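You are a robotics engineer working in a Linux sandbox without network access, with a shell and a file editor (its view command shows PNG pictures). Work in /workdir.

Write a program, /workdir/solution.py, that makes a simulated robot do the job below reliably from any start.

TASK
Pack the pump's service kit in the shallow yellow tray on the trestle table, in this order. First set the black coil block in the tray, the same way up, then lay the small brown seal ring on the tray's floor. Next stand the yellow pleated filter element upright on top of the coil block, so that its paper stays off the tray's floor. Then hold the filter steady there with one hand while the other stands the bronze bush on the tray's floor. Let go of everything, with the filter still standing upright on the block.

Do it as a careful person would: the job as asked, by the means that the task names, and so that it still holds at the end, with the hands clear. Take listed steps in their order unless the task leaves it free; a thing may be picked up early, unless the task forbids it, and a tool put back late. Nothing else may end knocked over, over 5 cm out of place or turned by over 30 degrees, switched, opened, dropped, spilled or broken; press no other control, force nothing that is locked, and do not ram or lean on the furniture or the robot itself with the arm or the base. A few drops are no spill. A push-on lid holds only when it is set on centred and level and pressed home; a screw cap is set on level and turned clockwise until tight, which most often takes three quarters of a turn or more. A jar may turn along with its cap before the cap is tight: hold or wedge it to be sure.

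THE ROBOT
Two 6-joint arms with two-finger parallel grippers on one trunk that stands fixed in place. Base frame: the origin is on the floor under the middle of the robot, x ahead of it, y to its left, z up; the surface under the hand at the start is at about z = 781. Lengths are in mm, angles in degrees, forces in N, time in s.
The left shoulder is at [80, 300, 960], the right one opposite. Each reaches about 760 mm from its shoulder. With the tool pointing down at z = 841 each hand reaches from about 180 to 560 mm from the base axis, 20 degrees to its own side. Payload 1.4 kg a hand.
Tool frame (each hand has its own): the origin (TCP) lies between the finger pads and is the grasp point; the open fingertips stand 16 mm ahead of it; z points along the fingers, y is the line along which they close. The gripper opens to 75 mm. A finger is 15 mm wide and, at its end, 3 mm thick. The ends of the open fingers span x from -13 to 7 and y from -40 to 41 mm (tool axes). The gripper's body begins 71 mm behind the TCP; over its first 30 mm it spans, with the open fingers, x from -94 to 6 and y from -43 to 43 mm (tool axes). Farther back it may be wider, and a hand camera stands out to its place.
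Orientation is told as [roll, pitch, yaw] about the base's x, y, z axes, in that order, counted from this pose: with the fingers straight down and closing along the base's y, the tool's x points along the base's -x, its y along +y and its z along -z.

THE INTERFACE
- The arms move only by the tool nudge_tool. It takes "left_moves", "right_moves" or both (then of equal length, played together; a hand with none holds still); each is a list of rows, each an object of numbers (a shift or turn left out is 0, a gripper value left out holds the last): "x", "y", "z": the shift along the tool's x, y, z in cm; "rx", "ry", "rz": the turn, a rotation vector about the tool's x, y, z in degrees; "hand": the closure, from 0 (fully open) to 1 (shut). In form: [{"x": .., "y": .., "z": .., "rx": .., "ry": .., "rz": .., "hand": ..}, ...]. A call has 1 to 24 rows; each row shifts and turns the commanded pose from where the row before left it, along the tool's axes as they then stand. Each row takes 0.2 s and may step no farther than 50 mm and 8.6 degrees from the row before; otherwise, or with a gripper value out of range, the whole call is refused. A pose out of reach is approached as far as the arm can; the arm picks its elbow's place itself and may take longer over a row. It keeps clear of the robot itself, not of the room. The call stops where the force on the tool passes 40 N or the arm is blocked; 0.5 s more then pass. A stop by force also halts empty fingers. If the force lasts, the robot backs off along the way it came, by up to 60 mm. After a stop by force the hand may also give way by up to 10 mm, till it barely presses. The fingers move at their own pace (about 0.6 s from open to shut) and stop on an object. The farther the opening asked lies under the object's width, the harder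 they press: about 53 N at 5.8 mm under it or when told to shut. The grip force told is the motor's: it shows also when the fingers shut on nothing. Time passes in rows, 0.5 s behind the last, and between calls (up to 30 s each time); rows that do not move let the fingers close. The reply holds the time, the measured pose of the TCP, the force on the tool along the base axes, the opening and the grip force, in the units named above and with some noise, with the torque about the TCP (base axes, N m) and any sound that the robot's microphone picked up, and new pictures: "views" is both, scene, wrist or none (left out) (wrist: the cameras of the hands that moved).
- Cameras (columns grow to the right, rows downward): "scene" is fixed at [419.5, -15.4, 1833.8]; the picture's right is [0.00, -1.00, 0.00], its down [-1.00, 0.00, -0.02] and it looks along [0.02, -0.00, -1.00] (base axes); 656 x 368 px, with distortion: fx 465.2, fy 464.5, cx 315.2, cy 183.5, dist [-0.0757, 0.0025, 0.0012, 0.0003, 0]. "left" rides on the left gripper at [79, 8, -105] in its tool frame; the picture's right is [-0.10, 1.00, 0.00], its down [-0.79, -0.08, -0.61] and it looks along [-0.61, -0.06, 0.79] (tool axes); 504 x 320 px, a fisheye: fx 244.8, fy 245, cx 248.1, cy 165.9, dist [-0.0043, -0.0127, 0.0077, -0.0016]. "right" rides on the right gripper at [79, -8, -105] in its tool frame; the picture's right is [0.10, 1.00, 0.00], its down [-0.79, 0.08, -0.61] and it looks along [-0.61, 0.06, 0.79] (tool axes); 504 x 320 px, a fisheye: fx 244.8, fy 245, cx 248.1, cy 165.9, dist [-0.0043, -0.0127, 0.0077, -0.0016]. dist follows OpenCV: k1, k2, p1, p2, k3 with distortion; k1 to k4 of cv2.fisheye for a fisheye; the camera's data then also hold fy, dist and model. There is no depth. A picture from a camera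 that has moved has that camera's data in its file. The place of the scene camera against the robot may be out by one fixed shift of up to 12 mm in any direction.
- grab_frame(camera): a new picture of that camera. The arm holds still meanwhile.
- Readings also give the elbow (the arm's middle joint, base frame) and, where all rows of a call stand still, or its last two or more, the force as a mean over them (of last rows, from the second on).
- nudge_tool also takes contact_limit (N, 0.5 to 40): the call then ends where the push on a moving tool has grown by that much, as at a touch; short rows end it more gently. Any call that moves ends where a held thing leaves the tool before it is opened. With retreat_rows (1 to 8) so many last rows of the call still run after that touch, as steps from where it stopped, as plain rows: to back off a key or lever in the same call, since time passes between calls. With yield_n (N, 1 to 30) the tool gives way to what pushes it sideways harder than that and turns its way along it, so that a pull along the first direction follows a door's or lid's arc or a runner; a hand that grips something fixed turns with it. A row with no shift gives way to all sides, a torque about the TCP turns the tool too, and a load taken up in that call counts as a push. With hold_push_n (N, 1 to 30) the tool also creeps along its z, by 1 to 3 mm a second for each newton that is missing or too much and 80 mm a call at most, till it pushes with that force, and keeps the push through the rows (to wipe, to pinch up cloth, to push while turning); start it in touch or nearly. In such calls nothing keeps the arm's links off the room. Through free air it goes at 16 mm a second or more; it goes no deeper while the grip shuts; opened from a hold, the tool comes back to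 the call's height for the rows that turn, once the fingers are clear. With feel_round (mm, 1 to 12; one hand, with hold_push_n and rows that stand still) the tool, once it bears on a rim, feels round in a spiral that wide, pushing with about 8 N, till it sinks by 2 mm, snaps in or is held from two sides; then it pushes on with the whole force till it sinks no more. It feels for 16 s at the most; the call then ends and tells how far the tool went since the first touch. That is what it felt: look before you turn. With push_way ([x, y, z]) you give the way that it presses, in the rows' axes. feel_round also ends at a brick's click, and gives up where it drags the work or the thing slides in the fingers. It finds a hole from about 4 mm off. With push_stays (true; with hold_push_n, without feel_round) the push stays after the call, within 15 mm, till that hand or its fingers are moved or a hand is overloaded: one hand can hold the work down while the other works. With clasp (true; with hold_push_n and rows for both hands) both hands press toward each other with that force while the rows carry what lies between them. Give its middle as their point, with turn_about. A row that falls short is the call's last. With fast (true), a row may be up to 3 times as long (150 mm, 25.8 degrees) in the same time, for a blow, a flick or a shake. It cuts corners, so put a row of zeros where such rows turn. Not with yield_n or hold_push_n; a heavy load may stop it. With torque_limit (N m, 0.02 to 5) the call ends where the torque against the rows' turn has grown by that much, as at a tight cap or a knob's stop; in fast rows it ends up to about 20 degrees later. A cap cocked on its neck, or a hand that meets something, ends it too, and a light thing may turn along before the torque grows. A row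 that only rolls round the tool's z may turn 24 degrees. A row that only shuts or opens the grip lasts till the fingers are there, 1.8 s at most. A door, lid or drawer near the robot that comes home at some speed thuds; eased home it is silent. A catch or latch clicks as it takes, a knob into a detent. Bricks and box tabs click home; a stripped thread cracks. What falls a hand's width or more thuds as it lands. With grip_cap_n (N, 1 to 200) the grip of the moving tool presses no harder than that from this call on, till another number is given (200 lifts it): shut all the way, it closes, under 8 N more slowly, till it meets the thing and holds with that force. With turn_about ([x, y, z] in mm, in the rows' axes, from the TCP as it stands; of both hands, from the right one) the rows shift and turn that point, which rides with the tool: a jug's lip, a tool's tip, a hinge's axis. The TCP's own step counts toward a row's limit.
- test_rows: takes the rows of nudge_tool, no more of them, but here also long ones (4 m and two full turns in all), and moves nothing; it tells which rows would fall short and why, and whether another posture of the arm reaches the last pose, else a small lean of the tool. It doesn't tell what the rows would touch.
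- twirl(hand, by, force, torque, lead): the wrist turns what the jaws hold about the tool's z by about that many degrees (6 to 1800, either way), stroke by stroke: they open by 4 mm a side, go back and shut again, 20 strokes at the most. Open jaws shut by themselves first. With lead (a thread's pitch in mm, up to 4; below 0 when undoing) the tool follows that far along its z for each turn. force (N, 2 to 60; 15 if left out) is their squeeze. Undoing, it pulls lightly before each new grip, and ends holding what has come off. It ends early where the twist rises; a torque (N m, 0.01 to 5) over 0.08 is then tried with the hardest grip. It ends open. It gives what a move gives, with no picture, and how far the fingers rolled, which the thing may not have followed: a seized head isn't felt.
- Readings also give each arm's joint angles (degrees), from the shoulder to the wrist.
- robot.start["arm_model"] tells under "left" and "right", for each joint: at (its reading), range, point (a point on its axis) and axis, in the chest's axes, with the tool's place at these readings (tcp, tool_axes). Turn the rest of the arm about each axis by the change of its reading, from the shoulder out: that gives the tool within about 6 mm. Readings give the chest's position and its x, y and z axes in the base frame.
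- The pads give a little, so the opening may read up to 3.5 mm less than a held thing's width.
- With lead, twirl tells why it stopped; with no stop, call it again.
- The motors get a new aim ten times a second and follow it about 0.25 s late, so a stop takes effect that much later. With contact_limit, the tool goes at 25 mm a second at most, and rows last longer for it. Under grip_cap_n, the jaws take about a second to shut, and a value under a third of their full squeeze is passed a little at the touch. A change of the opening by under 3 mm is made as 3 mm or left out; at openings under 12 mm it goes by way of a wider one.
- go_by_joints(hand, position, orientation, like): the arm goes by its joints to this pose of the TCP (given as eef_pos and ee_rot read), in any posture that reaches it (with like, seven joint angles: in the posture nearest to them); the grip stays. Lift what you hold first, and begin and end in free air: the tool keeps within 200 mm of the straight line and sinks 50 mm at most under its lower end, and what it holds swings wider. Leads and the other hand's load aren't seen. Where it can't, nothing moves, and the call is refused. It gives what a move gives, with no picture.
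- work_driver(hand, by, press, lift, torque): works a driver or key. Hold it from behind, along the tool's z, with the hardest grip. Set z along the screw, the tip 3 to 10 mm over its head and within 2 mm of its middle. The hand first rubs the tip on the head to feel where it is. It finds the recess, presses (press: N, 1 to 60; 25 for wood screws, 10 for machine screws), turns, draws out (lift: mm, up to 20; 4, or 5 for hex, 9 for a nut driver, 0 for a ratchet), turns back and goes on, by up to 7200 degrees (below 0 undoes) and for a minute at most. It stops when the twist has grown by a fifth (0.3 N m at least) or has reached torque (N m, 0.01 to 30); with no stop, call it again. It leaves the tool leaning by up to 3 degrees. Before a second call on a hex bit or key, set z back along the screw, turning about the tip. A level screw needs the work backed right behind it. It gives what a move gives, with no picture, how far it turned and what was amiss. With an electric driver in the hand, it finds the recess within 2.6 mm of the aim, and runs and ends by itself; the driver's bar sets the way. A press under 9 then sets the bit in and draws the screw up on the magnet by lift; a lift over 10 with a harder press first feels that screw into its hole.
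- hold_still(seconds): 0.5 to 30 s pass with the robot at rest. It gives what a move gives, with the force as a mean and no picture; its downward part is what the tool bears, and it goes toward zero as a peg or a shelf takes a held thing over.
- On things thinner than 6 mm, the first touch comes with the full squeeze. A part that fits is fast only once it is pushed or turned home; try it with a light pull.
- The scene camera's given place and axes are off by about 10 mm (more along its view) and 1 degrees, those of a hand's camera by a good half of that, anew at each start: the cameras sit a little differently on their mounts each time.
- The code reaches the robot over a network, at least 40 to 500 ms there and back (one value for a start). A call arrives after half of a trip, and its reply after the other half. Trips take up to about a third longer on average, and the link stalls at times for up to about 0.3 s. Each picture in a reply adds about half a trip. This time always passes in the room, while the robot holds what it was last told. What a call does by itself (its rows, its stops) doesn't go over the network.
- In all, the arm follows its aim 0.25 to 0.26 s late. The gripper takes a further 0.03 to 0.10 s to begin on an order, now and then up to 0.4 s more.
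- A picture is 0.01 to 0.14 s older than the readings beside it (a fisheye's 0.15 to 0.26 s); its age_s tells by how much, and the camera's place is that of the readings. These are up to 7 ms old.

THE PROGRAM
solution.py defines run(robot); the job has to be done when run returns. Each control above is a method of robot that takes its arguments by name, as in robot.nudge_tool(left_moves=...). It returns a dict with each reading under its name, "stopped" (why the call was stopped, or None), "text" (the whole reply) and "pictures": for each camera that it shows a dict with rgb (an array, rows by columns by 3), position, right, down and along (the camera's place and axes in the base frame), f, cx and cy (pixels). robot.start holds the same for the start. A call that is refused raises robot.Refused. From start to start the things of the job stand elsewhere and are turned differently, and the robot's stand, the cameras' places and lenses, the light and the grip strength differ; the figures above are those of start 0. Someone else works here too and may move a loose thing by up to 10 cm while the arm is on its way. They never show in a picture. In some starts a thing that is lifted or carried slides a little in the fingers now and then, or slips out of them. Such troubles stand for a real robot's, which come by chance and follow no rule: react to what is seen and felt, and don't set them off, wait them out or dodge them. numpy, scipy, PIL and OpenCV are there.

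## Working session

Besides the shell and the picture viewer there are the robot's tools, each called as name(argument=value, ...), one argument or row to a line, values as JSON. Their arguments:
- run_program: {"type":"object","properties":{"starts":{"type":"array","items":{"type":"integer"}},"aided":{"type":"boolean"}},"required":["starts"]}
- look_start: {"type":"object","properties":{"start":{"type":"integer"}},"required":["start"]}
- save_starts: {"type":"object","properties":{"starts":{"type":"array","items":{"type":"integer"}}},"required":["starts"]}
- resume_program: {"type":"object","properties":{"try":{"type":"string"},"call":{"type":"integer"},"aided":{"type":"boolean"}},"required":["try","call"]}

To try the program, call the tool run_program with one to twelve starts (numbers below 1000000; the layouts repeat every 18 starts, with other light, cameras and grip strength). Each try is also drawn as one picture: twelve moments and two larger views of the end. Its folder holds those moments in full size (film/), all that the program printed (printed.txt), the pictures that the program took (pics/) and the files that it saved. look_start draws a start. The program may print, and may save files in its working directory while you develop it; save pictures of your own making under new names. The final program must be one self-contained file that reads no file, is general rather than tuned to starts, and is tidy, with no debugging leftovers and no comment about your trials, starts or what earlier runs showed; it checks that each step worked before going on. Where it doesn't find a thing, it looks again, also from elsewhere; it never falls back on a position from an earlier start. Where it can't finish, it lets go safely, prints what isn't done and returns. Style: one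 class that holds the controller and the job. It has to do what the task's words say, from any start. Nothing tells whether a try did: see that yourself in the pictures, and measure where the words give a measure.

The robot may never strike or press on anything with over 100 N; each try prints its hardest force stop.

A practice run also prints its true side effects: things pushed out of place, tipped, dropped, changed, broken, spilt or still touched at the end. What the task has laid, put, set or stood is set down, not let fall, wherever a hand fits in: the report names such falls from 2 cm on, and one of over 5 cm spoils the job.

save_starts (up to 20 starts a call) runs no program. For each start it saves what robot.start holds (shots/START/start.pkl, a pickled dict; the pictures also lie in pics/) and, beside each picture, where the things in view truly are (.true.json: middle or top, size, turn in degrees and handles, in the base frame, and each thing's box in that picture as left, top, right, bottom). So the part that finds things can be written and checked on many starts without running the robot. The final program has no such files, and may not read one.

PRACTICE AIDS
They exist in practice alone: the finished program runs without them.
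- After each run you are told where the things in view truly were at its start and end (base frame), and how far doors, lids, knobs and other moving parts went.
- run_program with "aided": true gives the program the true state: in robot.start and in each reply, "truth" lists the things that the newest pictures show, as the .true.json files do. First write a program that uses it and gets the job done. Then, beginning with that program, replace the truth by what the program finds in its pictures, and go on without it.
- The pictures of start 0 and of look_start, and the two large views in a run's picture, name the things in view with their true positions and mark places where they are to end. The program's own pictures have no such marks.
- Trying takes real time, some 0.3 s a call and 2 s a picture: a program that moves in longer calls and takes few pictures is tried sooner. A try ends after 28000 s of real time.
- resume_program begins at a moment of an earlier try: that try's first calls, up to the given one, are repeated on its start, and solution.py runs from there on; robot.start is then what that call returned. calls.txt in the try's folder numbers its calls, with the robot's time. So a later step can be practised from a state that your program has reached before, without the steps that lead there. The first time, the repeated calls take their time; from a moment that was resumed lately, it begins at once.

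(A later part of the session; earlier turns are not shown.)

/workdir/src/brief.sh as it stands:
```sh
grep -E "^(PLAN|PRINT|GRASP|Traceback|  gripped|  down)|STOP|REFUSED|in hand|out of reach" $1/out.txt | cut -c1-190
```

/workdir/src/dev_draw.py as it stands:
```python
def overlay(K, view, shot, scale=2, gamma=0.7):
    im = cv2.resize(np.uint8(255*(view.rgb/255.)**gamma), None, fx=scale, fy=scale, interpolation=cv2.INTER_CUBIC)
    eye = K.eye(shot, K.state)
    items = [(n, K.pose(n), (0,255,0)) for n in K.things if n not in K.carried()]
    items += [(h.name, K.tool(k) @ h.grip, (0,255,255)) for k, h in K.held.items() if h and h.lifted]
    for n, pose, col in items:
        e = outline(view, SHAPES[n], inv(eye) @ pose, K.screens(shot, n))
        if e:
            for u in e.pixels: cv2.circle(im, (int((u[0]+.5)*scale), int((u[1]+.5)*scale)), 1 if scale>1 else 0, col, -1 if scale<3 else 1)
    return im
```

```bash
cd /workdir/runs; awk '/PLAN bush/{p=1} p' 012_start102/out.txt | grep -v "^         miss" | cut -c1-230 | awk '/GRASP left bush/{q=1} q' | head -130
```

```text
GRASP left bush
    #204 t473 l 3 rows [327.4 402.1 973.1] F [ 0.8 -0.2  0.2] op 51.1 0.1  
    #205 t478 l 23 rows [544.2  75.4 973.6] F [-2.3  0.8 -0.4] op 51.1 0.1  
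    #206 look left want []: tray 0.82, bush 0.77, seal 0.65, filt 0.59, coil 0.51  (1.8s)
    #207 t484 l 12 rows [544.1  73.8 860.9] F [-0.6  0.7  2.1] op 51.1 0.0  
    #208 look left want ['bush']: tray 0.84, bush 0.80, filt 0.55, coil 0.54, seal 0.50  (2.2s)
        bush [579.6  56.5 780.3]  err[ 4.6  2.5 -0.5]
    #209 t488 l 7 rows [556.6  67.3 825.5] F [-8.   4.   0.3] op 51.1 0.2  
    #210 t490 l 5 rows [559.7  65.6 829.9] F [-2.8  1.4 -2. ] op 51.1 0.0  
    #211 look left want ['bush']: tray 0.83, bush 0.78, coil 0.56, filt 0.52, seal 0.39  (2.5s)
        bush [579.7  56.5 780.3]  err[ 4.7  2.5 -0.5]
    #212 t495 l 11 rows [568.8  60.6 805.8] F [-8.   4.1  0.8] op 51.1 0.0  
    #213 t497 l 4 rows [571.3  59.4 805.5] F [ 3.6 -1.5 -1.1] op 51.1 0.0  
    #214 t498 l 4 rows [571.4  59.4 809. ] F [ 5.9 -2.9 -2. ] op 51.1 0.0  
    #215 look left want ['bush']: tray 0.79, bush 0.73, filt 0.65, coil 0.54  (2.3s)
        bush [579.8  56.5 780.2]  err[ 4.8  2.5 -0.5]
    #216 t503 l 8 rows [572.1  58.8 797.3] F [-6.2  3.3  0. ] op 51.1 0.0  
    #217 t505 l 5 rows [573.8  58.6 798.2] F [-2.7  1.5 -0.9] op 51.1 0.0  
    #218 t507 l 4 rows [574.4  58.  799. ] F [ 0.   0.3 -1.6] op 51.1 0.1  
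    #219 t508 l 4 rows [574.9  58.7 798.1] F [ 0.9 -0.5  0.4] op 51.1 0.0  
    #220 t510 l 4 rows [575.8  58.5 799.6] F [-0.2 -0.   0.6] op 34.6 32.1 {'grip_cap_n': 35} STOP stopped in row 1 (left hand): the held thing left the tool; the commanded pose is now the measured one
PRINT Trying again: stopped in row 1 (left hand): the held thing left the tool; the commanded pose is now the measured one.
      TRUTH moved bush [575.0, 53.0, 798.0] -> [571.0, 55.0, 956.0] tilt 7
    #221 t513 l 11 rows [572.5  61.2 956. ] F [-1.   0.3 -4.4] op 34.6 32.5  
      TRUTH moved bush [571.0, 55.0, 956.0] -> [329.0, 403.0, 966.0] tilt 23
    #222 t518 l 24 rows [327.8 400.1 970.3] F [ 3.5  0.7 -0.1] op 34.6 32.2  
    #223 t520 l 1 rows [327.8 400.1 970.3] F [ 3.4  0.8 -0.2] op 34.6 32.6  
LET GO right
    #224 t522 r 3 rows [ 584.8 -216.1  929.8] F [-0.6  0.1 -0.2] op 74.9 0.0  
    #225 t525 r 10 rows [ 549.9 -222.5  998. ] F [ 0.4 -0.1 -2. ] op 74.9 0.1  
    #226 look right want ['filt']: tray 0.88, filt 0.83, seal 0.82, coil 0.71  (1.8s)
        filter element [ 587.9 -215.   850.6]  err[7.9 1.  0.9]
    #227 t528 r 7 rows [ 549.4 -221.5 1038.7] F [-7.4 -1.  -3.7] op 74.9 0.1  
    #228 t533 r 19 rows [ 323.1 -409.9 1039.1] F [ 3.7 -0.5  2. ] op 74.9 0.2  
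    #229 t535 r 6 rows [ 322.2 -410.9  974.1] F [-0.2 -0.7  1.4] op 74.9 0.3  
    #230 look scene want ['tray', 'coil', 'seal', 'filt', 'bush']: tray 0.92, filt 0.68, seal 0.53, coil 0.52  (2.3s)
        tray [ 549.9 -154.7  781.4]  err[4.9 2.3 1.3] yaw0.4
        filter element [ 587.7 -215.   850.6]  err[7.7 1.  0.9]
        coil block [ 589.4 -214.1  785.1]  err[4.4 2.9 0.6] yaw0.5
        seal ring [ 568.8 -117.2  784.1]  err[ 4.8  2.8 -0.9]
    #231 look scene want ['bush']: tray 0.92, filt 0.68, coil 0.54, seal 0.52  (2.7s)
      TRUTH moved bush [328.0, 403.0, 966.0] -> [324.0, 403.0, 978.0] tilt 23
    #232 t542 l 4 rows [323.8 399.3 982.8] F [-0.8 -0.4 -4.5] op 34.6 32.6  
      TRUTH moved bush [324.0, 403.0, 978.0] -> [390.0, 143.0, 978.0] tilt 22
    #233 t545 l 16 rows [390.7 148.1 983.1] F [-6.7  3.3 -4.9] op 34.6 32.3  
    #234 look left want ['bush']: tray 0.82, coil 0.51, filt 0.42, seal 0.39  (1.9s)
      TRUTH moved bush [390.0, 143.0, 978.0] -> [417.0, 28.0, 977.0] tilt 6
    #235 t550 l 11 rows [418.5  35.2 980.1] F [-3.5  3.6 -4. ] op 34.6 31.9  
    #236 look left want ['bush']: tray 0.85, filt 0.74, seal 0.67, coil 0.57  (2.6s)
      TRUTH moved bush [417.0, 28.0, 977.0] -> [495.0, 195.0, 981.0] tilt 7
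    #237 t557 l 17 rows [494.4 199.9 983.1] F [-7.4  0.7 -4.7] op 34.6 32.2  
    #238 look left want ['bush']: tray 0.72, coil 0.58, filt 0.49, seal 0.36  (1.9s)
      TRUTH moved bush [495.0, 195.0, 981.0] -> [331.0, 404.0, 981.0] tilt 24
    #239 t563 l 16 rows [330.1 401.  985.3] F [5.  1.1 0.2] op 34.6 32.1  
      TRUTH moved bush [331.0, 404.0, 981.0] -> [325.0, 405.0, 965.0] tilt 25
    #240 t564 l 4 rows [324.9 401.5 969.5] F [-0.4 -0.2 -0.8] op 34.6 32.0  
    #241 t566 r 4 rows [ 320.4 -409.9  984.9] F [-0.1 -0.9 -2.6] op 74.9 0.2  
    #242 t570 r 17 rows [ 391.6 -145.9  985. ] F [-5.9 -3.  -2.9] op 74.9 0.1  
    #243 look right want ['bush']: tray 0.93, seal 0.85, filt 0.79, coil 0.62  (2.0s)
    #244 t574 r 5 rows [ 392.8 -146.5 1025.2] F [5.7 2.4 3.4] op 74.9 0.1  
    #245 t577 r 11 rows [ 493.  -202.7 1022.3] F [-2.   0.1 -0.5] op 74.9 0.0  
    #246 t579 r 7 rows [ 493.1 -202.2  983.9] F [5.9 1.  2. ] op 74.9 0.0  
    #247 look right want ['bush']: tray 0.90, filt 0.79, coil 0.75, seal 0.74, bush 0.46  (2.3s)
        bush [ 591.3 -278.5  785. ] NEW err[ 266.3 -683.5 -161.8] TILT 25
    #248 t583 r 7 rows [ 492.6 -202.7 1024.1] F [-7.5 -0.6 -3.8] op 74.9 0.0  
    #249 t587 r 16 rows [ 324.8 -409.8 1025.8] F [ 3.8 -1.2  2.2] op 74.9 0.0  
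    #250 t589 r 6 rows [ 320.8 -410.7  972.2] F [ 0.9 -1.1  1.8] op 74.9 0.0  
PRINT Trying again: no hand can take the bush to its place.
    #251 look scene want ['tray', 'coil', 'seal', 'filt', 'bush']: tray 0.92, filt 0.68, coil 0.54, seal 0.52  (2.1s)
        tray [ 550.  -154.8  781.5]  err[5.  2.2 1.4] yaw0.5
        filter element [ 587.1 -214.6  850.6]  err[7.1 1.4 0.8]
        coil block [ 589.6 -214.1  785.1]  err[4.6 2.9 0.6] yaw0.5
        seal ring [ 568.9 -117.2  784.1]  err[ 4.9  2.8 -0.9]
PRINT Trying again: no hand can take the bush to its place.
    #252 look scene want ['tray', 'coil', 'seal', 'filt', 'bush']: tray 0.92, filt 0.68, coil 0.53, seal 0.52  (2.1s)
        tray [ 550.1 -154.8  781.5]  err[5.1 2.2 1.4] yaw0.5
        filter element [ 587.1 -214.6  850.6]  err[7.1 1.4 0.8]
        coil block [ 589.6 -214.1  785.1]  err[4.6 2.9 0.6] yaw0.5
        seal ring [ 568.9 -117.2  784.1]  err[ 4.9  2.8 -0.9]
PRINT Trying again: no hand can take the bush to its place.
    #253 look scene want ['tray', 'coil', 'seal', 'filt', 'bush']: tray 0.92, filt 0.68, coil 0.53, seal 0.52  (2.8s)
        tray [ 550.1 -154.8  781.5]  err[5.1 2.2 1.4] yaw0.5
        filter element [ 587.  -214.6  850.6]  err[7.  1.4 0.9]
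        coil block [ 589.6 -214.1  785.1]  err[4.6 2.9 0.6] yaw0.5
        seal ring [ 568.9 -117.2  784.1]  err[ 4.9  2.8 -0.9]
    #254 look scene want ['tray', 'coil', 'seal', 'filt', 'bush']: tray 0.92, filt 0.68, coil 0.53, seal 0.53  (2.1s)
        tray [ 550.1 -154.8  781.5]  err[5.1 2.2 1.4] yaw0.5
        filter element [ 586.9 -214.6  850.6]  err[6.9 1.4 0.9]
        coil block [ 589.6 -214.1  785.1]  err[4.6 2.9 0.6] yaw0.5
        seal ring [ 569.  -117.2  784.1]  err[ 5.   2.8 -0.9]
PRINT The kit is packed.
```

```bash
cd /workdir/runs; awk '/PLAN bush/{p=1} p' 012_start111/out.txt | grep -v "cannot have\|SET DOWN left$" | cut -c1-200 | awk '/GRASP left bush/{q++} q>=1' | grep -v "^        [tcfs]" | tail -62; echo; bash ../src/brief.sh 012_start219 | grep -v "in hand"
```

```text
         miss [ 0.9 -0.3  2.1] [-0.  -0.  -0.2]
    #206 look scene want ['tray', 'coil', 'seal', 'filt', 'bush']: tray 0.91, filt 0.79, bush 0.66, seal 0.60, coil 0.56  (3.3s)
        bush [756.9 221.6 781.2]  err[-4.1  0.6  0.5]
PLAN bush () left  (12.8s)
GRASP right filter element
    #207 t514 r 16 rows [ 406.7 -149.8  970.5] F [5.2 0.4 1.8] op 74.8 0.0  
         miss [-1.5  1.2 -0. ] [ 0.  -0.2 -0.2]
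    #208 look right want ['filt']: tray 0.88, filt 0.74, coil 0.71  (1.6s)
    #209 t518 r 7 rows [ 425.4 -134.   940.4] F [-4.6 -2.4 -1.3] op 74.8 0.1  
         miss [-2.1 -1.7 -7.1] [-0.3  0.9  0.2]
    #210 t519 r 4 rows [ 429.2 -131.1  947.4] F [ 0.  -0.6 -2.3] op 74.8 0.0  
         miss [1.6 1.3 0.1] [-0.1 -0.2 -0.3]
    #211 look right want ['filt']: tray 0.88, coil 0.72, filt 0.67  (2.2s)
    #212 t524 r 9 rows [ 441.2 -119.9  927.9] F [-4.2 -1.8 -0.1] op 74.8 0.0  
         miss [-0.7 -0.2 -3.8] [-0.2  0.3  0.2]
    #213 look right want ['filt']: tray 0.87, coil 0.72, filt 0.68  (2.4s)
    #214 t528 r 5 rows [ 443.9 -119.2  934.5] F [ 2.4  0.8 -0.6] op 74.8 0.1  
         miss [2.  0.4 2.7] [ 0.2 -0.4  0.1]
    #215 t531 r 7 rows [ 446.2 -113.8  922.1] F [-3.  -1.7  0.5] op 74.8 0.0  
         miss [-1.3  0.8 -3.5] [-0.   0.3  0.1]
    #216 t532 r 5 rows [ 449.1 -114.7  926.3] F [ 1.3  0.9 -1.9] op 74.8 0.0  
         miss [ 1.5 -0.1  0.8] [-0.1 -0.3 -0.3]
    #217 t534 r 4 rows [ 449.2 -114.3  926.2] F [1.9 0.8 1.2] op 74.8 0.1  
    #218 t537 r 4 rows [ 449.  -114.3  925.5] F [2.2 0.8 1.6] op 57.8 18.0 {'grip_cap_n': 20} 
  gripped at [425.9  25.7 930.7  15.2  50.3] TCP in part [ 1.2  0.  80. ]
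    #219 t538 r 3 rows [ 448.9 -114.   925.4] F [2.1 0.3 2.8] op 57.8 18.1  
GRASP left bush
    #220 t543 l 22 rows [695.4 228.2 985.7] F [-9.7  1.2 -2. ] op 52.1 0.0  
         miss [-1.6  0.5 -0.4] [-0.   0.2  0.3]
    #221 look left want []:   (0.2s)
    #222 t546 l 9 rows [699.5 227.  866.1] F [0.4 0.  2.1] op 52.1 0.2  
         miss [2.8 0.6 3.2] [-0.1 -0.2  0.1]
    #223 look left want ['bush']: bush 0.60  (1.0s)
        bush [756.7 221.1 781.2]  err[-4.3  0.1  0.5]
    #224 t550 l 7 rows [721.9 221.2 839.4] F [-8.2  1.3  0.8] op 52.1 0.1  
         miss [-2.7  0.4 -3.3] [ 0.2 -0.2 -0.2]
    #225 look left want ['bush']: bush 0.60  (1.1s)
        bush [757.7 219.8 780.9] NEW err[-3.3 -1.2  0.2]
    #226 t553 l 8 rows [746.2 216.2 829.3] F [-12.7   1.9   1.2] op 52.1 0.0  
         miss [ 0.1 -0.6  1.1] [ 0.1  0.4 -0.1]
    #227 look left want ['bush']: bush 0.72  (1.6s)
        bush [758.7 220.1 781. ] NEW err[-2.3 -0.9  0.2]
    #228 t557 l 6 rows [754.4 215.2 822.4] F [-13.8   2.    1.6] op 52.1 0.1  
         miss [-0.8 -0.9 -0.3] [ 0.  -0.1  0. ]
    #229 t558 l 3 rows [751.5 215.4 811.7] F [ 7.6 -0.9 -1. ] op 52.1 0.0  
    #230 t560 l 4 rows [751.3 216.3 811.3] F [ 0.3 -0.2 -0.6] op 34.4 34.7 {'grip_cap_n': 35} 
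  gripped at [691.2  -6.5 802.4   0.2  54.7] TCP in part [-12.1  -0.   21.5]
      TRUTH moved bush [761.0, 220.0, 798.0] -> [760.0, 219.0, 826.0] tilt 0
    #231 t563 l 11 rows [750.7 216.  840.4] F [-1.1  0.6 -4.4] op 34.4 34.7  
         miss [-1.  -0.6  3.2] [0.1 0.  0. ]
      in hand: change [-0.6 -0.   1.5] [0.1 1.1 0. ] err[-2.5  0.3  1.9] tilt 1.1
    #232 look left want []:   (0.2s)
LET GO right
    #233 t565 r 3 rows [ 449.  -113.8  925.4] F [-0.7 -0.1  0.6] op 74.8 0.1  
    #234 t568 r 10 rows [ 407.2 -147.9  976.4] F [3.2 1.4 0. ] op 74.8 0.0  
         miss [-1.   0.8 -2. ] [ 0.3 -0.1 -0. ]
    #235 look right want ['filt']: tray 0.88, filt 0.72, coil 0.71  (1.2s)
    #236 t574 r 16 rows [ 329.8 -403.8  979. ] F [-3.7  1.9 -2.1] op 74.8 0.0  
         miss [-3.5 -1.6 -2.9] [-0.9  0.9  0.3]
    #237 t575 r 4 rows [ 333.4 -403.8  974.2] F [ 4.8 -2.2  2. ] op 74.8 0.1  
         miss [ 0.4 -0.6  0.5] [ 0.3  0.  -0. ]
PRINT Not done: the bush is not stood in the tray with the filter held.

PLAN coil block () left  (34.4s)
GRASP left coil block
  gripped at [422.1 -30.1 820.9 -17.   38.3] TCP in part [ 2.1 -0.  40.1]
  down at [567.2 -47.1 828.8  46.5  38.3] part [ 443.2 -116.5  788.1] in tray [ 59.3 -34.1   7.1]
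PLAN seal ring () left relay (8.8s)
GRASP left seal ring
  gripped at [551.3  -0.8 798.8   0.3  20.3] TCP in part [-3.2 -0.  17.9]
  down at [442.4 -31.2 797.2  -0.2  20.5] part [441.1  68.9 779.4] in tray [  63.7 -219.6   -1.8]
PLAN seal ring () right  (1.3s)
GRASP right seal ring
  gripped at [525.   44.1 800.6   0.2  19.8] TCP in part [-4.8 -0.  19.5]
  down at [453.5  14.5 804.  -75.5  19.6] part [ 501.3 -190.4  784.5] in tray [ 0.6 39.8  3.5]
PLAN filter element () left  (0.3s)
GRASP left filter element
  gripped at [561.7 -22.6 863.4   0.4  38.3] TCP in part [ 1.5  0.  81.4]
  down at [571.  -47.2 932.1   0.5  38. ] part [ 446.4 -118.1  852.2] in tray [ 56.5 -32.5  71. ]
PLAN bush () left  (11.6s)
GRASP right filter element
  gripped at [431.1  25.3 930.7  15.1  50.6] TCP in part [ 3.3  0.  80.3]
GRASP left bush
  gripped at [693.9  -6.6 810.1   0.1  54.2] TCP in part [-12.8   0.   29.8]
  down at [671.4 -39.2 814.8 -15.4  57.7] part [ 592.7 -140.7  786.8] in tray [-89.6 -11.8   5.8]
PLAN filter element () right  (0.3s)
GRASP right filter element
  gripped at [423.9  25.1 924.5   0.   29.4] TCP in part [-5.2  0.  74.2]
  down at [420.8  27.2 923.9   0.   33. ] part [ 443.1 -103.4  851.1] in tray [ 61.3 -47.8  69.9]
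PLAN bush () right  (7.0s)
GRASP right bush
  gripped at [552.1  17.  810.3  15.2  30.1] TCP in part [-2.  -0.  25.4]
GRASP left filter element
  gripped at [558.5 -46.8 931.9 -14.8  55.7] TCP in part [ 3.   0.  80.6]
  down at [544.8  13.9 811.7   0.3  30.8] part [ 595.  -167.7  784.9] in tray [-91.   15.1   3.9]
PRINT The kit is packed.
```

```bash
cd /workdir/src; ls; wc -l *.py; cat build.sh; cat c_job.py
```

```text
a_geometry.py
b_vision.py
brief.sh
build.sh
c_job.py
dev_draw.py
dev_wrap.py
ed.py
t_bear.py
t_block.py
t_dahl.py
t_dahl2.py
t_det.py
t_dims.py
t_far.py
t_fric.py
t_fuzz.py
t_inhand.py
t_inhand_dump.py
t_load.py
t_movers.py
t_off.py
t_opt.py
t_opt2.py
t_plan.py
t_rep2.py
t_replay.py
t_settle.py
t_x.py
tp.sh
   341 a_geometry.py
   199 b_vision.py
   770 c_job.py
    10 dev_draw.py
    80 dev_wrap.py
    16 ed.py
    15 t_bear.py
    16 t_block.py
    15 t_dahl.py
    29 t_dahl2.py
    17 t_det.py
    46 t_dims.py
    12 t_far.py
    19 t_fric.py
    60 t_fuzz.py
    16 t_inhand.py
    29 t_inhand_dump.py
    16 t_load.py
    14 t_movers.py
    25 t_off.py
     8 t_opt.py
    18 t_opt2.py
    53 t_plan.py
    22 t_rep2.py
    32 t_replay.py
    14 t_settle.py
    14 t_x.py
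  1906 total
cd /workdir/src
python - "$1" <<'P'
import sys
files=['a_geometry.py','b_vision.py','c_job.py']+([] if sys.argv[1]=='final' else ['dev_draw.py','dev_wrap.py'])
open('../solution.py','w').write('\n\n\n'.join(open(f).read().strip('\n') for f in files)+'\n')
P
# ---------------------------------------------------------------- the job

STEPS = [(BLOCK, 'the coil block is not set in the tray'),
         (RING, 'the seal ring is not laid in the tray'),
         (FILTER, 'the filter is not stood on the coil block'),
         (BUSH, 'the bush is not stood in the tray with the filter held')]
TILTS = 0, 10, 20, 30, 38, 44, 50, 55, 60, 67, 74, 82      # of the hand at a grip; more tilt reaches farther
# Places in the tray's own frame, for the block and for the small parts.
BLOCK_SPOTS = [shift(x, y, TRAY_FLOOR) for x in (-60, 0, 60) for y in (-38, 38)]
SPOTS = [shift(x, y, TRAY_FLOOR) for x in (-105, -88, -60, -30, 0, 30, 60, 95) for y in (-55, -40, -15, 15, 40, 55)]
STANDOFF, HOVER = 70, 25           # how far a hand stops short of a grip, and a part over its place
DIP = 18                           # how far a moving arm may sink below its path
SLACK = 4                          # how much the planner's margins may be cut where nothing else works
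PARKED = {hand: np.array([290, 22 * side, 975, -50 * side, 5]) for hand, side in SIDE.items()}    # polar
ROW_KEYS = 'x', 'y', 'z', 'rx', 'ry', 'rz'
SEEN, FOUND = 0.3, 0.38            # scores that confirm a part where it is expected, and elsewhere


class KitPacker:
    """The controller and the job. A step that goes wrong raises RuntimeError and is planned anew."""

    def __init__(self, robot):
        self.robot = robot
        self.reading = dict(robot.start)
        self.doubt = np.r_[SCENE_DOUBT, ARM_DOUBT, ARM_DOUBT]
        self.prior = np.zeros(len(self.doubt))
        self.state = self.prior.copy()
        self.covariance = np.diag(self.doubt ** 2)
        self.sightings = []
        self.things = {}                         # name -> where in the state its place lies
        self.held = dict.fromkeys(SIDE)          # hand -> the part it grips
        self.keep_out = [(solid([box((-150, 170), (-400, 400), (600, 965))], 500), np.eye(4))]
        self.free_table = None
        self.foreseen, self.tried = {}, {}
        self.play = {hand: self.extend(np.zeros(6), PLAY) for hand in SIDE}
        self.aim = {hand: self.joints(hand) for hand in SIDE}      # the joint angles last commanded
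        self.borne = dict.fromkeys(SIDE, 0)                        # the load that these allow for
        self.attempts = dict.fromkeys(SHAPES, 0)
        self.finished = 0                        # how many of the steps are done

    # ------------------------------------------------------------ where things truly are

    def motor_pose(self, hand):
        rotation = Rotation.from_euler('xyz', self.reading[hand + '_ee_rot'], degrees=True).as_matrix()
        return frame(rotation @ np.diag([-1, 1, -1]), self.reading[hand + '_eef_pos'])

    def load(self, hand):
        held = self.held[hand]
        return SHAPES[held.name].mass if held and held.lifted else 0

    def joints(self, hand):
        return joints_for(hand, self.motor_pose(hand))

    def posture(self, hand, joints=None):
        joints = self.joints(hand) if joints is None else joints
        return Record(joints=joints, torques=weight_torques(hand, joints, self.load(hand)), play=self.play[hand])

    @staticmethod
    def base(hand, state):
        return shoulder(hand) @ twist(state[SLOTS[hand][9:15]]) @ inv(shoulder(hand))

    @staticmethod
    def lens(hand, state):
        return mount(hand) @ twist(state[SLOTS[hand][15:]])

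    @staticmethod
    def joint_errors(hand, posture, state):
        errors = state[SLOTS[hand]]
        return errors[:6] + np.r_[0, (SAG + errors[6:9]) * posture.torques, 0, 0] + state[posture.play]

    def true_tool(self, hand, posture, state):
        return self.base(hand, state) @ links(hand, posture.joints + self.joint_errors(hand, posture, state))[-1]

    def tool(self, hand):
        return self.true_tool(hand, self.posture(hand), self.state)

    def eye(self, shot, state):
        if shot.camera == 'scene':
            return shot.nominal @ twist(state[SLOTS['scene']])
        return self.true_tool(shot.camera, shot.posture, state) @ self.lens(shot.camera, state)

    @staticmethod
    def place_of(thing, state):
        x, y, z, yaw = state[thing.slots]
        return shift(x, y, z) @ turn('z', yaw)

    def pose(self, name):
        if name not in self.things:
            raise RuntimeError(f'the {name} is not found')
        return self.place_of(self.things[name], self.state)

    def in_camera(self, shot, thing, state):
        """The pose in the camera of a part or, without one, of the camera's own fingers."""
        if thing is None:
            return inv(self.lens(shot.camera, state))
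        return inv(self.eye(shot, state)) @ self.place_of(thing, state)

    def sensitivity(self, shot, thing):
        """That pose, the slots of the state it depends on, and how it twists with them."""
        slots = np.r_[shot.slots, thing.slots] if thing else SLOTS[shot.camera][15:]
        pose, columns = self.in_camera(shot, thing, self.state), []
        for slot in slots:
            state = self.state.copy()
            state[slot] += 1e-4
            columns.append(between(pose, self.in_camera(shot, thing, state)) / 1e-4)
        return pose, slots, np.transpose(columns)

    def extend(self, values, doubts):
        """Adds unknowns to the state and returns their slots."""
        count = len(self.state)
        self.state, self.prior = np.r_[self.state, values], np.r_[self.prior, values]
        self.doubt = np.r_[self.doubt, doubts]
        self.covariance = np.pad(self.covariance, (0, len(values))) + np.diag(np.r_[np.zeros(count), doubts] ** 2)
        return np.arange(count, len(self.state))

    def locate(self, name, pose, doubt):
        """Starts a new estimate for a part that has come to rest near this pose."""
        slots = self.extend([*pose[:2, 3], self.support(name, pose), yaw_of(pose)], [doubt, doubt, 0.5, doubt])
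        self.things[name] = Record(slots=slots, seen=False)

    def lies_over(self, name, pose, half_size):
        return name in self.things and (np.abs((inv(self.pose(name)) @ pose)[:2, 3]) < half_size).all()

    def support(self, name, pose):
        """The height of the surface that bears a part at about this pose."""
        height = TABLE + TRAY_FLOOR * (name != TRAY and self.lies_over(TRAY, pose, TRAY_INSIDE))
        if name not in (TRAY, BLOCK) and self.lies_over(BLOCK, pose, (65, 30)) and pose[2, 3] > height + 30:
            height += 65
        return height

    def record(self, shot, thing, fit):
        """Adds a sighting and solves again for the whole state; outliers lose their weight."""
        root = np.linalg.cholesky(inv(fit.covariance)).T
        newest = Record(shot=shot, thing=thing, pose=fit.pose, offset=fit.offset, root=root)
        self.sightings.append(newest)
        for sweep in range(3):
            _, newest.slots, newest.slope = self.sensitivity(shot, thing)
            information = np.diag(self.doubt ** -2.0)
            pull = information @ (self.prior - self.state)
            for seen in self.sightings:
                expected = self.in_camera(seen.shot, seen.thing, self.state)
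                misfit = seen.root @ (seen.offset - between(seen.pose, expected))
                weight = 1 if seen is newest and sweep == 0 else 1 / (1 + misfit @ misfit / 12)
                slope = seen.root @ seen.slope
                information[np.ix_(seen.slots, seen.slots)] += weight * slope.T @ slope
                pull[seen.slots] += weight * slope.T @ misfit
            self.covariance = inv(information)
            self.state = self.state + self.covariance @ pull

    def gap(self, hand):
        return max(1, round(self.reading[hand + '_opening']))

    def carried(self):
        return [held.name for held in self.held.values() if held and held.lifted]

    def standing(self, but=None):
        """The bodies and poses of the parts at rest."""
        return [(BODIES[name], self.pose(name)) for name in self.things if name != but and name not in self.carried()]

    def bodies(self, hand):
        return arm_bodies(hand, self.gap(hand), self.tool(hand))

    # ------------------------------------------------------------ looking

    def screens(self, shot, name):
        """All that may hide a part from a camera, in the camera's axes."""
        bodies = self.standing(but=name)
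        for hand, held in self.held.items():
            tool = self.tool(hand)
            bodies += [(gripper(hand, self.gap(hand), False), tool)] if hand == shot.camera else self.bodies(hand)
            if held and held.lifted and held.name != name:
                bodies.append((BODIES[held.name], tool @ held.grip))
        back = inv(self.eye(shot, self.state))
        return [(body, back @ pose) for body, pose in bodies]

    def look(self, camera, *wanted):
        """Takes a picture, learns from it, follows parts that have moved, and tells which it shows."""
        reply = self.robot.grab_frame(camera=camera)
        self.reading.update(reply)
        view = read_picture(camera, reply['pictures'][camera])
        if camera == 'scene':
            nominal = frame(np.transpose([view.right, view.down, view.along]), view.position)
            shot = Record(camera=camera, slots=SLOTS[camera], nominal=nominal)
        else:
            shot = Record(camera=camera, slots=np.r_[SLOTS[camera], self.play[camera]], posture=self.posture(camera))
            self.look_at_hand(view, shot)
        seen, pending = set(), [name for name in self.things if name not in self.carried()]
        while True:
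            fits = {name: self.expect(view, shot, name) for name in pending}
            confirmed = [name for name, fit in fits.items() if fit and fit.score > SEEN and fit.in_place]
            if not confirmed:
                break
            name = max(confirmed, key=lambda name: fits[name].score)
            if name not in wanted or not self.follow(view, shot, name, fits[name].evidence + 0.08):
                self.record(shot, self.things[name], fits[name])
            seen.add(name)
            pending.remove(name)
        for name in (TRAY, FILTER, BLOCK, RING, BUSH):
            if name not in seen and name not in self.carried():
                gone = name in self.things and self.in_plain_view(view, shot, name, name in wanted)
                if (gone or name in wanted) and self.follow(view, shot, name):
                    seen.add(name)
                elif gone:
                    self.things[name].seen = False
        for name in seen:
            self.things[name].seen = True
        return seen

    def look_at_hand(self, view, shot):
        """Finds how a carried part sits in the fingers or, from open fingers, how the camera sits on the hand."""
        hand, held = shot.camera, self.held[shot.camera]
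        finger_sightings = sum(seen.thing is None and seen.shot.camera == hand for seen in self.sightings)
        if held and held.lifted and held.name != RING:
            shape, lens, screens = SHAPES[held.name], self.lens(hand, self.state), self.screens(shot, held.name)
            pinch, best, grip = inv(held.grip)[2, 3], SEEN, held.grip
            spread = np.diag([4, 0.7, 3, 0.01, 0.08, 0.01])
            for slide in np.arange(-7, max(1, shape.corners[:, 2].max() - pinch), 7):
                spread[0, 4] = -(pinch + slide) * spread[4, 4]
                fit = match(view, shape, inv(lens) @ grip @ shift(z=-slide), spread, screens)
                if fit and fit.score - 0.003 * abs(slide) > best:
                    best, held.grip = fit.score - 0.003 * abs(slide), lens @ fit.pose
        elif not held and self.gap(hand) > 50 and finger_sightings < 4:
            pose, slots, slope = self.sensitivity(shot, None)
            fit = match(view, finger_edges(self.reading[hand + '_opening']), pose, slope * self.doubt[slots], [])
            if fit and fit.score > FOUND:
                self.record(shot, None, fit)

    def expect(self, view, shot, name):
        """Fits a part where it is expected, and tells whether the fit agrees with that place."""
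        pose, slots, slope = self.sensitivity(shot, self.things[name])
        covariance = slope @ self.covariance[np.ix_(slots, slots)] @ slope.T
        spread = np.linalg.cholesky(covariance + np.diag([2.5, 2.5, 1, 0.005, 0.005, 0.015]) ** 2)
        fit = match(view, SHAPES[name], pose, spread, self.screens(shot, name))
        if fit:
            surprise = between(pose, fit.pose) + fit.offset
            fit.in_place = surprise @ inv(covariance + fit.covariance) @ surprise < 25
        return fit

    def in_plain_view(self, view, shot, name, wanted):
        """Whether a known part could not have been overlooked."""
        pose, slots, slope = self.sensitivity(shot, self.things[name])
        edge = outline(view, SHAPES[name], pose, self.screens(shot, name))
        share = edge.share if edge else 0
        if wanted and shot.camera != 'scene':
            return share > 0.55
        sure = np.trace(slope[:3] @ self.covariance[np.ix_(slots, slots)] @ slope[:3].T) < 6 ** 2
        return sure and share > 0.7 and (shot.camera == 'scene' or norm(pose[:3, 3]) < 400)

    def guesses(self, view, shot, name):
        """Poses from which to search for a part, and how far to search round each."""
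        eye = self.eye(shot, self.state)
        if name == TRAY:
            poses, spread = tray_guesses(view, eye), [8, 8, 4, 0.01, 0.01, 0.04]
        elif name == BLOCK:
            poses, spread = block_guesses(view, eye), [3, 3, 4, 0.01, 0.01, 0.04]
        else:
            poses = [shift(x, y, TABLE) for x, y in product(*(np.arange(*ends, 50) for ends in WORK_AREA))]
            spread = [11, 11, 2, 0.01, 0.01, 0.01]
            if name == FILTER and BLOCK in self.things:
                poses.append(self.pose(BLOCK) @ shift(z=65))
        if shot.camera != 'scene':
            poses = [pose for pose in poses if norm(pose[:3, 3] - eye[:3, 3]) < 520]
< truncated lines 328-555 >
...possible], clearance(points, obstacles).min(-1))
        costs = (1.5 * (np.maximum(0, 1 - margins / 25) ** 2).sum(-1) + 2.5 * np.maximum(0, 1.25 - room / 20) ** 2
                 + (np.arccos(-tools[..., 2, 2].clip(-1, 1)) / 1.2) ** 2 + 0.3 * (1 - margins[..., 5] / 112) ** 2
                 + 4 * np.maximum(0, 1 - margins[..., 2] / 18) ** 2 + (np.arange(len(grips)) // len(TILTS))[:, None])
        costs[~possible | (room < 3 - slack)] = np.inf
        return costs.min(1), spun[costs.argmin(1)]

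    def is_free(self, name, pose, room):
        others = self.standing(but=name)
        return clearance(apply(pose, BODIES[name].points), others + self.keep_out) > room

    def foresee(self, spot):
        """With the block at this spot of the tray: the cost of the last step, and the spot that the bush then gets."""
        key = self.things[TRAY].slots[0], *np.round(spot[:2, 3] / 15)
        if key not in self.foreseen:
            tray, future = self.pose(TRAY), copy(self)
            future.things = {name: self.things[name] for name in (TRAY, BUSH)}
            future.locate(BLOCK, tray @ spot, 1)
            future.locate(FILTER, tray @ spot @ shift(z=65), 1)
            hand = 'left' if tray[1, 1] * spot[1, 3] < 0 else 'right'
            costs, holds = future.endings(hand, BUSH)
            fetching = self.holds(hand, BUSH, self.pose(BUSH), self.grips(BUSH), [])[0].min()
            cost = min(50, costs.min() + min(fetching, SHAPES[BUSH].relay_cost) + future.fetch_first(hand))
            self.foreseen[key] = cost, (inv(tray) @ holds[costs.argmin()].goal if cost < 50 else spot)
        return self.foreseen[key]

    def fetch_first(self, hand):
        """Whether the arm that holds the filter would bar this hand's way to the bush."""
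        return SIDE[hand] * (self.pose(BUSH) - self.pose(FILTER))[1, 3] < 200

    def goals(self, name):
        """The poses at which a part may end, each with what it costs the later steps."""
        if name == FILTER:
            return [(0, self.pose(BLOCK) @ shift(z=65))]
        tray = self.pose(TRAY)
        spots = [spot for spot in (BLOCK_SPOTS if name == BLOCK else SPOTS) if self.is_free(name, tray @ spot, 12)]
        if name == BLOCK:
            return [(self.foresee(spot)[0], tray @ spot) for spot in spots]
        if name == RING:
            _, bush = self.foresee(inv(tray) @ self.pose(BLOCK))
            return [((max(0, 100 - apart(spot, bush)) / 20) ** 2, tray @ spot) for spot in spots]
        return [(0, tray @ spot) for spot in spots]

    def relay_spots(self, name):
        """Free places on the table, near both arms, where one hand can leave a part for the other."""
        spots = [shift(x, y, TABLE) for x, y in product(*(np.arange(*ends, 30) for ends in WORK_AREA))
                 if (self.free_table @ (x, y, 1)).max() < 0]
        spots = [spot for spot in spots if not self.lies_over(TRAY, spot, TRAY_INSIDE)
                 and self.is_free(RING if name == BLOCK else name, spot, 35)]
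        spots = sorted(spots, key=lambda spot: max(apart(spot, shoulder(hand)) for hand in SIDE))[:14]
        if name == BLOCK:
            spots = [spot @ turn('z', yaw) for spot in spots for yaw in range(0, 180, 30)]
        return [spot for spot in spots if self.is_free(name, spot, 20)]

    def steadying(self, hand, goal, grip):
        """The best hold on the standing filter while this hand comes from its side to set the bush at a goal."""
        tool = goal @ inv(grip)
        lifted = to_polar(hand, shift(z=70) @ tool)
        way = [from_polar(hand, np.r_[place, lifted[2:]]) for place in np.linspace(lifted[:2], PARKED[hand][:2], 6)[:2]]
        obstacles = self.standing(but=FILTER) + self.keep_out
        for pose in way + [tool, tool @ shift(z=-STANDOFF), way[0] @ shift(z=-STANDOFF)]:
            obstacles += arm_bodies(hand, self.clear_opening(BUSH), pose)[1:]
        grips = self.grips(FILTER)
        costs, poses = self.holds(OTHER[hand], FILTER, self.pose(FILTER), grips, obstacles)
        return Record(cost=costs.min(), grip=grips[costs.argmin()], pose=poses[costs.argmin()], goal=goal)

    def endings(self, hand, name):
        """For each grip, the best way for a hand to set a part down for good: cost, and how the filter is steadied."""
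        grips, goals = self.grips(name), self.goals(name)
        if not goals:
            raise RuntimeError(f'the tray has no room for the {name}')
        obstacles = self.standing(but=name) + self.keep_out
        costs, poses = map(np.array, zip(*(self.holds(hand, name, goal, grips, obstacles) for _, goal in goals)))
        costs += np.array([cost for cost, _ in goals])[:, None]
        holds, best = [None] * len(goals), np.inf
        if name == BUSH:
            unhindered = self.holds(OTHER[hand], FILTER, self.pose(FILTER), self.grips(FILTER), [])[0].min()
            for i in np.argsort(costs.min(1)):
                if costs[i].min() + unhindered + 0.3 < best:
                    holds[i] = self.steadying(hand, poses[i, costs[i].argmin()], grips[costs[i].argmin()])
                costs[i] += holds[i].cost if holds[i] else np.inf
                best = min(best, costs[i].min())
        return costs.min(0), [holds[i] for i in costs.argmin(0)]

    def plan(self, name, slack=0):
        """The next carry of a part: straight to a goal, or to a place from where it gets there better."""
        grips, obstacles, extra = self.grips(name), self.standing(but=name) + self.keep_out, SHAPES[name].relay_cost
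        picks = {hand: self.holds(hand, name, self.pose(name), grips, obstacles, slack)[0]
                 + self.tried.setdefault((hand, name), np.zeros(len(grips))) for hand in SIDE}
        ends = {hand: self.endings(hand, name) for hand in SIDE}
        options = [(picks[hand] + costs, hand, None) for hand, (costs, _) in ends.items()]
        if min(costs.min() for costs, _, _ in options) > min(costs.min() for costs, _ in ends.values()) + extra:
            for spot in self.relay_spots(name):
                there = {hand: self.holds(hand, name, spot, grips, obstacles, slack)[0] for hand in SIDE}
                onward = min((there[hand] + costs).min() for hand, (costs, _) in ends.items())
                options += [(picks[hand] + there[hand] + onward + extra, hand, spot) for hand in SIDE]
        costs, hand, relay = min(options, key=lambda option: option[0].min())
        if np.isinf(costs.min()):
            if not slack:
                return self.plan(name, SLACK)
            raise RuntimeError(f'no hand can take the {name} to its place')
        self.tried[hand, name] += 0.2 + 0.4 * (costs == costs.min())
        steadying = None if relay is not None else ends[hand][1][costs.argmin()]
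        return Record(hand=hand, grip=grips[costs.argmin()], relay=relay, steadying=steadying)

    def best_goal(self, hand, name, grip, goals):
        """Of these goals, the pose at which this grip sets the part down best."""
        obstacles, best, chosen = self.obstacles(hand, but=name), np.inf, None
        for cost, goal in goals:
            (effort,), (spun,) = self.holds(hand, name, goal, [grip], obstacles, SLACK)
            if cost + effort < best:
                best, chosen = cost + effort, spun
        if chosen is None:
            raise RuntimeError(f'the {hand} hand cannot have the {name} there')
        return chosen

    # ------------------------------------------------------------ handling

    def grasp(self, hand, name, grip, pose=None):
        """Comes up to a part along the fingers, looking and correcting on the way, and grips it."""
        if pose is None:
            pose = self.best_goal(hand, name, grip, [(0, self.pose(name))])
        self.open_to(hand, self.clear_opening(name))
        self.travel(hand, pose @ inv(grip) @ shift(z=-STANDOFF))
        for back, within in ((STANDOFF, 8), (STANDOFF / 2, 6), (10, 3.5)):
            self.settle(hand, pose @ inv(grip) @ shift(z=-back), within)
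            self.look(hand, name)
            if not self.things[name].seen:
                raise RuntimeError(f'the {name} is not where it was')
            planned, pose = pose, aligned(name, self.pose(name), pose)
            if distance(planned, pose) > 15:
                raise RuntimeError(f'the {name} has moved')
            self.settle(hand, pose @ inv(grip) @ shift(z=-back), within)
        self.settle(hand, pose @ inv(grip), 3.5)
        self.relax(hand)
        self.nudge(hand, [{'hand': 1}, {}, {}, {}], grip_cap_n=SHAPES[name].squeeze)
        if not self.has_in_fingers(hand, name):
            self.open_to(hand, 75)
            raise RuntimeError(f'the fingers did not close on the {name}')
        grip = inv(self.tool(hand)) @ pose
        grip[1, 3] -= (grip @ shift(z=inv(grip)[2, 3]))[1, 3]
        self.held[hand] = Record(name=name, grip=grip, origin=pose, lifted=False)

    def set_down(self, hand, goals):
        """Carries the held part to the best of its goals, which are asked for anew after each look, and lowers it."""
        held = self.held[hand]
        for _ in range(4):
            goal = self.best_goal(hand, held.name, held.grip, goals())
            self.travel(hand, shift(z=HOVER) @ goal @ inv(held.grip))
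            self.look('scene')
            for height, within in ((HOVER, 8), (10, 3.5)):
                self.settle(hand, shift(z=height) @ goal @ inv(held.grip), within)
                self.look(hand)
                spots = [aligned(held.name, spot, goal) for _, spot in goals()]
                planned, goal = goal, min(spots, key=lambda spot: distance(goal, spot), default=None)
                if goal is None or distance(planned, goal) > 10:
                    break
                self.settle(hand, shift(z=height) @ goal @ inv(held.grip), within)
            else:
                return self.lower(hand, goal @ inv(held.grip))
        raise RuntimeError(f'the place for the {held.name} keeps moving')

    def lower(self, hand, tool):
        """Goes down through a pose until the held part bears on something, and gives its weight over to that."""
        try:
            self.move(hand, [tool], pace=3)
            lead, depth = self.aim[hand] - self.command(hand, tool), 0
            while depth < 24 and self.tool(hand)[2, 3] < tool[2, 3] - depth + 4.5:
                depth += 3
                self.steer(hand, [self.command(hand, shift(z=-depth) @ tool) + lead], 3)
        except RuntimeError as stop:
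            if 'blocked' not in str(stop):
                raise
        held = self.held[hand]
        self.locate(held.name, self.tool(hand) @ held.grip, 3)
        held.lifted = False
        self.relax(hand)

    def let_go(self, hand):
        """Opens the fingers, draws them back along their length and looks at what they have left."""
        name, self.held[hand] = self.held[hand].name, None
        self.open_to(hand, self.clear_opening(name))
        self.move(hand, [shift(z=DIP / 2) @ self.tool(hand) @ shift(z=-STANDOFF)])
        self.look(hand, name)

    def in_place(self, name):
        if name not in self.things:
            return False
        pose = self.pose(name)
        if name == FILTER:
            return self.lies_over(BLOCK, pose, (20, 12)) and pose[2, 3] > TABLE + 50
        return self.lies_over(TRAY, pose, TRAY_INSIDE) and pose[2, 3] < TABLE + 20

    def pick_up(self, hand, name, grip):
        self.grasp(hand, name, grip)
        tool = self.tool(hand)
        self.held[hand].lifted = True
        self.move(hand, [shift(z=HOVER) @ tool], pace=7)
        self.look(hand)

    def advance(self):
        """Makes one carry toward the first step that is not yet done."""
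        name = STEPS[self.finished][0]
        self.attempts[name] += 1
        if self.attempts[name] > 4 and self.in_place(name):      # it has slipped into place and cannot be taken up
            self.finished += 1
            return
        leg = self.plan(name)
        hand, holder, steadying = leg.hand, OTHER[leg.hand], leg.steadying
        if steadying:
            if self.fetch_first(hand):
                self.pick_up(hand, name, leg.grip)
                self.park(hand)
            self.grasp(holder, FILTER, steadying.grip, steadying.pose)
            self.relax(holder)
        if not self.held[hand]:
            self.pick_up(hand, name, leg.grip)
        self.set_down(hand, lambda: self.goals(name) if leg.relay is None else [(0, leg.relay)])
        self.let_go(hand)
        if steadying:
            self.park(hand)
            self.let_go(holder)
        self.finished += leg.relay is None

    def clear_hand(self, hand, least=2):
        """Puts back what is carried, lets go and takes the arm out of the way."""
        held = self.held[hand]
        if held and held.lifted:
            self.set_down(hand, lambda: [(0, held.origin)] + [(2, spot) for spot in self.relay_spots(held.name)])
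        if held:
            self.let_go(hand)
        self.park(hand, least)

    def clear_hands(self):
        """Clears both hands; one that is hemmed in gets a second turn after the other, with less room to spare."""
        for hand in SIDE:
            with suppress(RuntimeError):
                self.clear_hand(hand)
        for hand in SIDE:
            self.clear_hand(hand, -DIP)

    def calibrate(self):
        """Shows the parts to all three cameras and marks which side of the tray is free to work on."""
        self.look('scene', *SHAPES)
        parts = [self.pose(name) for name in self.things if name != TRAY]
        middle = np.mean(parts, 0) if parts else shift(500, 0)
        for hand in SIDE:
            self.survey(hand, to_polar(hand, middle)[1])
        self.take_stock()
        tray = self.pose(TRAY)
        outward = -np.sign((inv(tray) @ middle)[1, 3])
        self.keep_out.append((solid([box((-260, 260), (130 * outward, 420 * outward), (0, 120))], 500), tray))
        self.free_table = ConvexHull([self.pose(name)[:2, 3] for name in SHAPES], qhull_options='QJ').equations

    def run(self):
        troubles = RuntimeError, self.robot.Refused
        for _ in range(30):
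            try:
                self.clear_hands()
                if self.free_table is None:
                    self.calibrate()
                else:
                    self.take_stock()
                while not all(self.in_place(name) for name, _ in STEPS[:self.finished]):
                    self.finished -= 1
                if self.finished == len(STEPS):
                    print('The kit is packed.')
                    return
                self.advance()
            except troubles as trouble:
                print(f'Trying again: {trouble}.')
        try:
            self.clear_hands()
        except troubles as trouble:
            print(f'The hands are not clear: {trouble}.')
        for _, undone in STEPS[self.finished:]:
            print(f'Not done: {undone}.')


def run(robot):
    KitPacker(robot).run()
```

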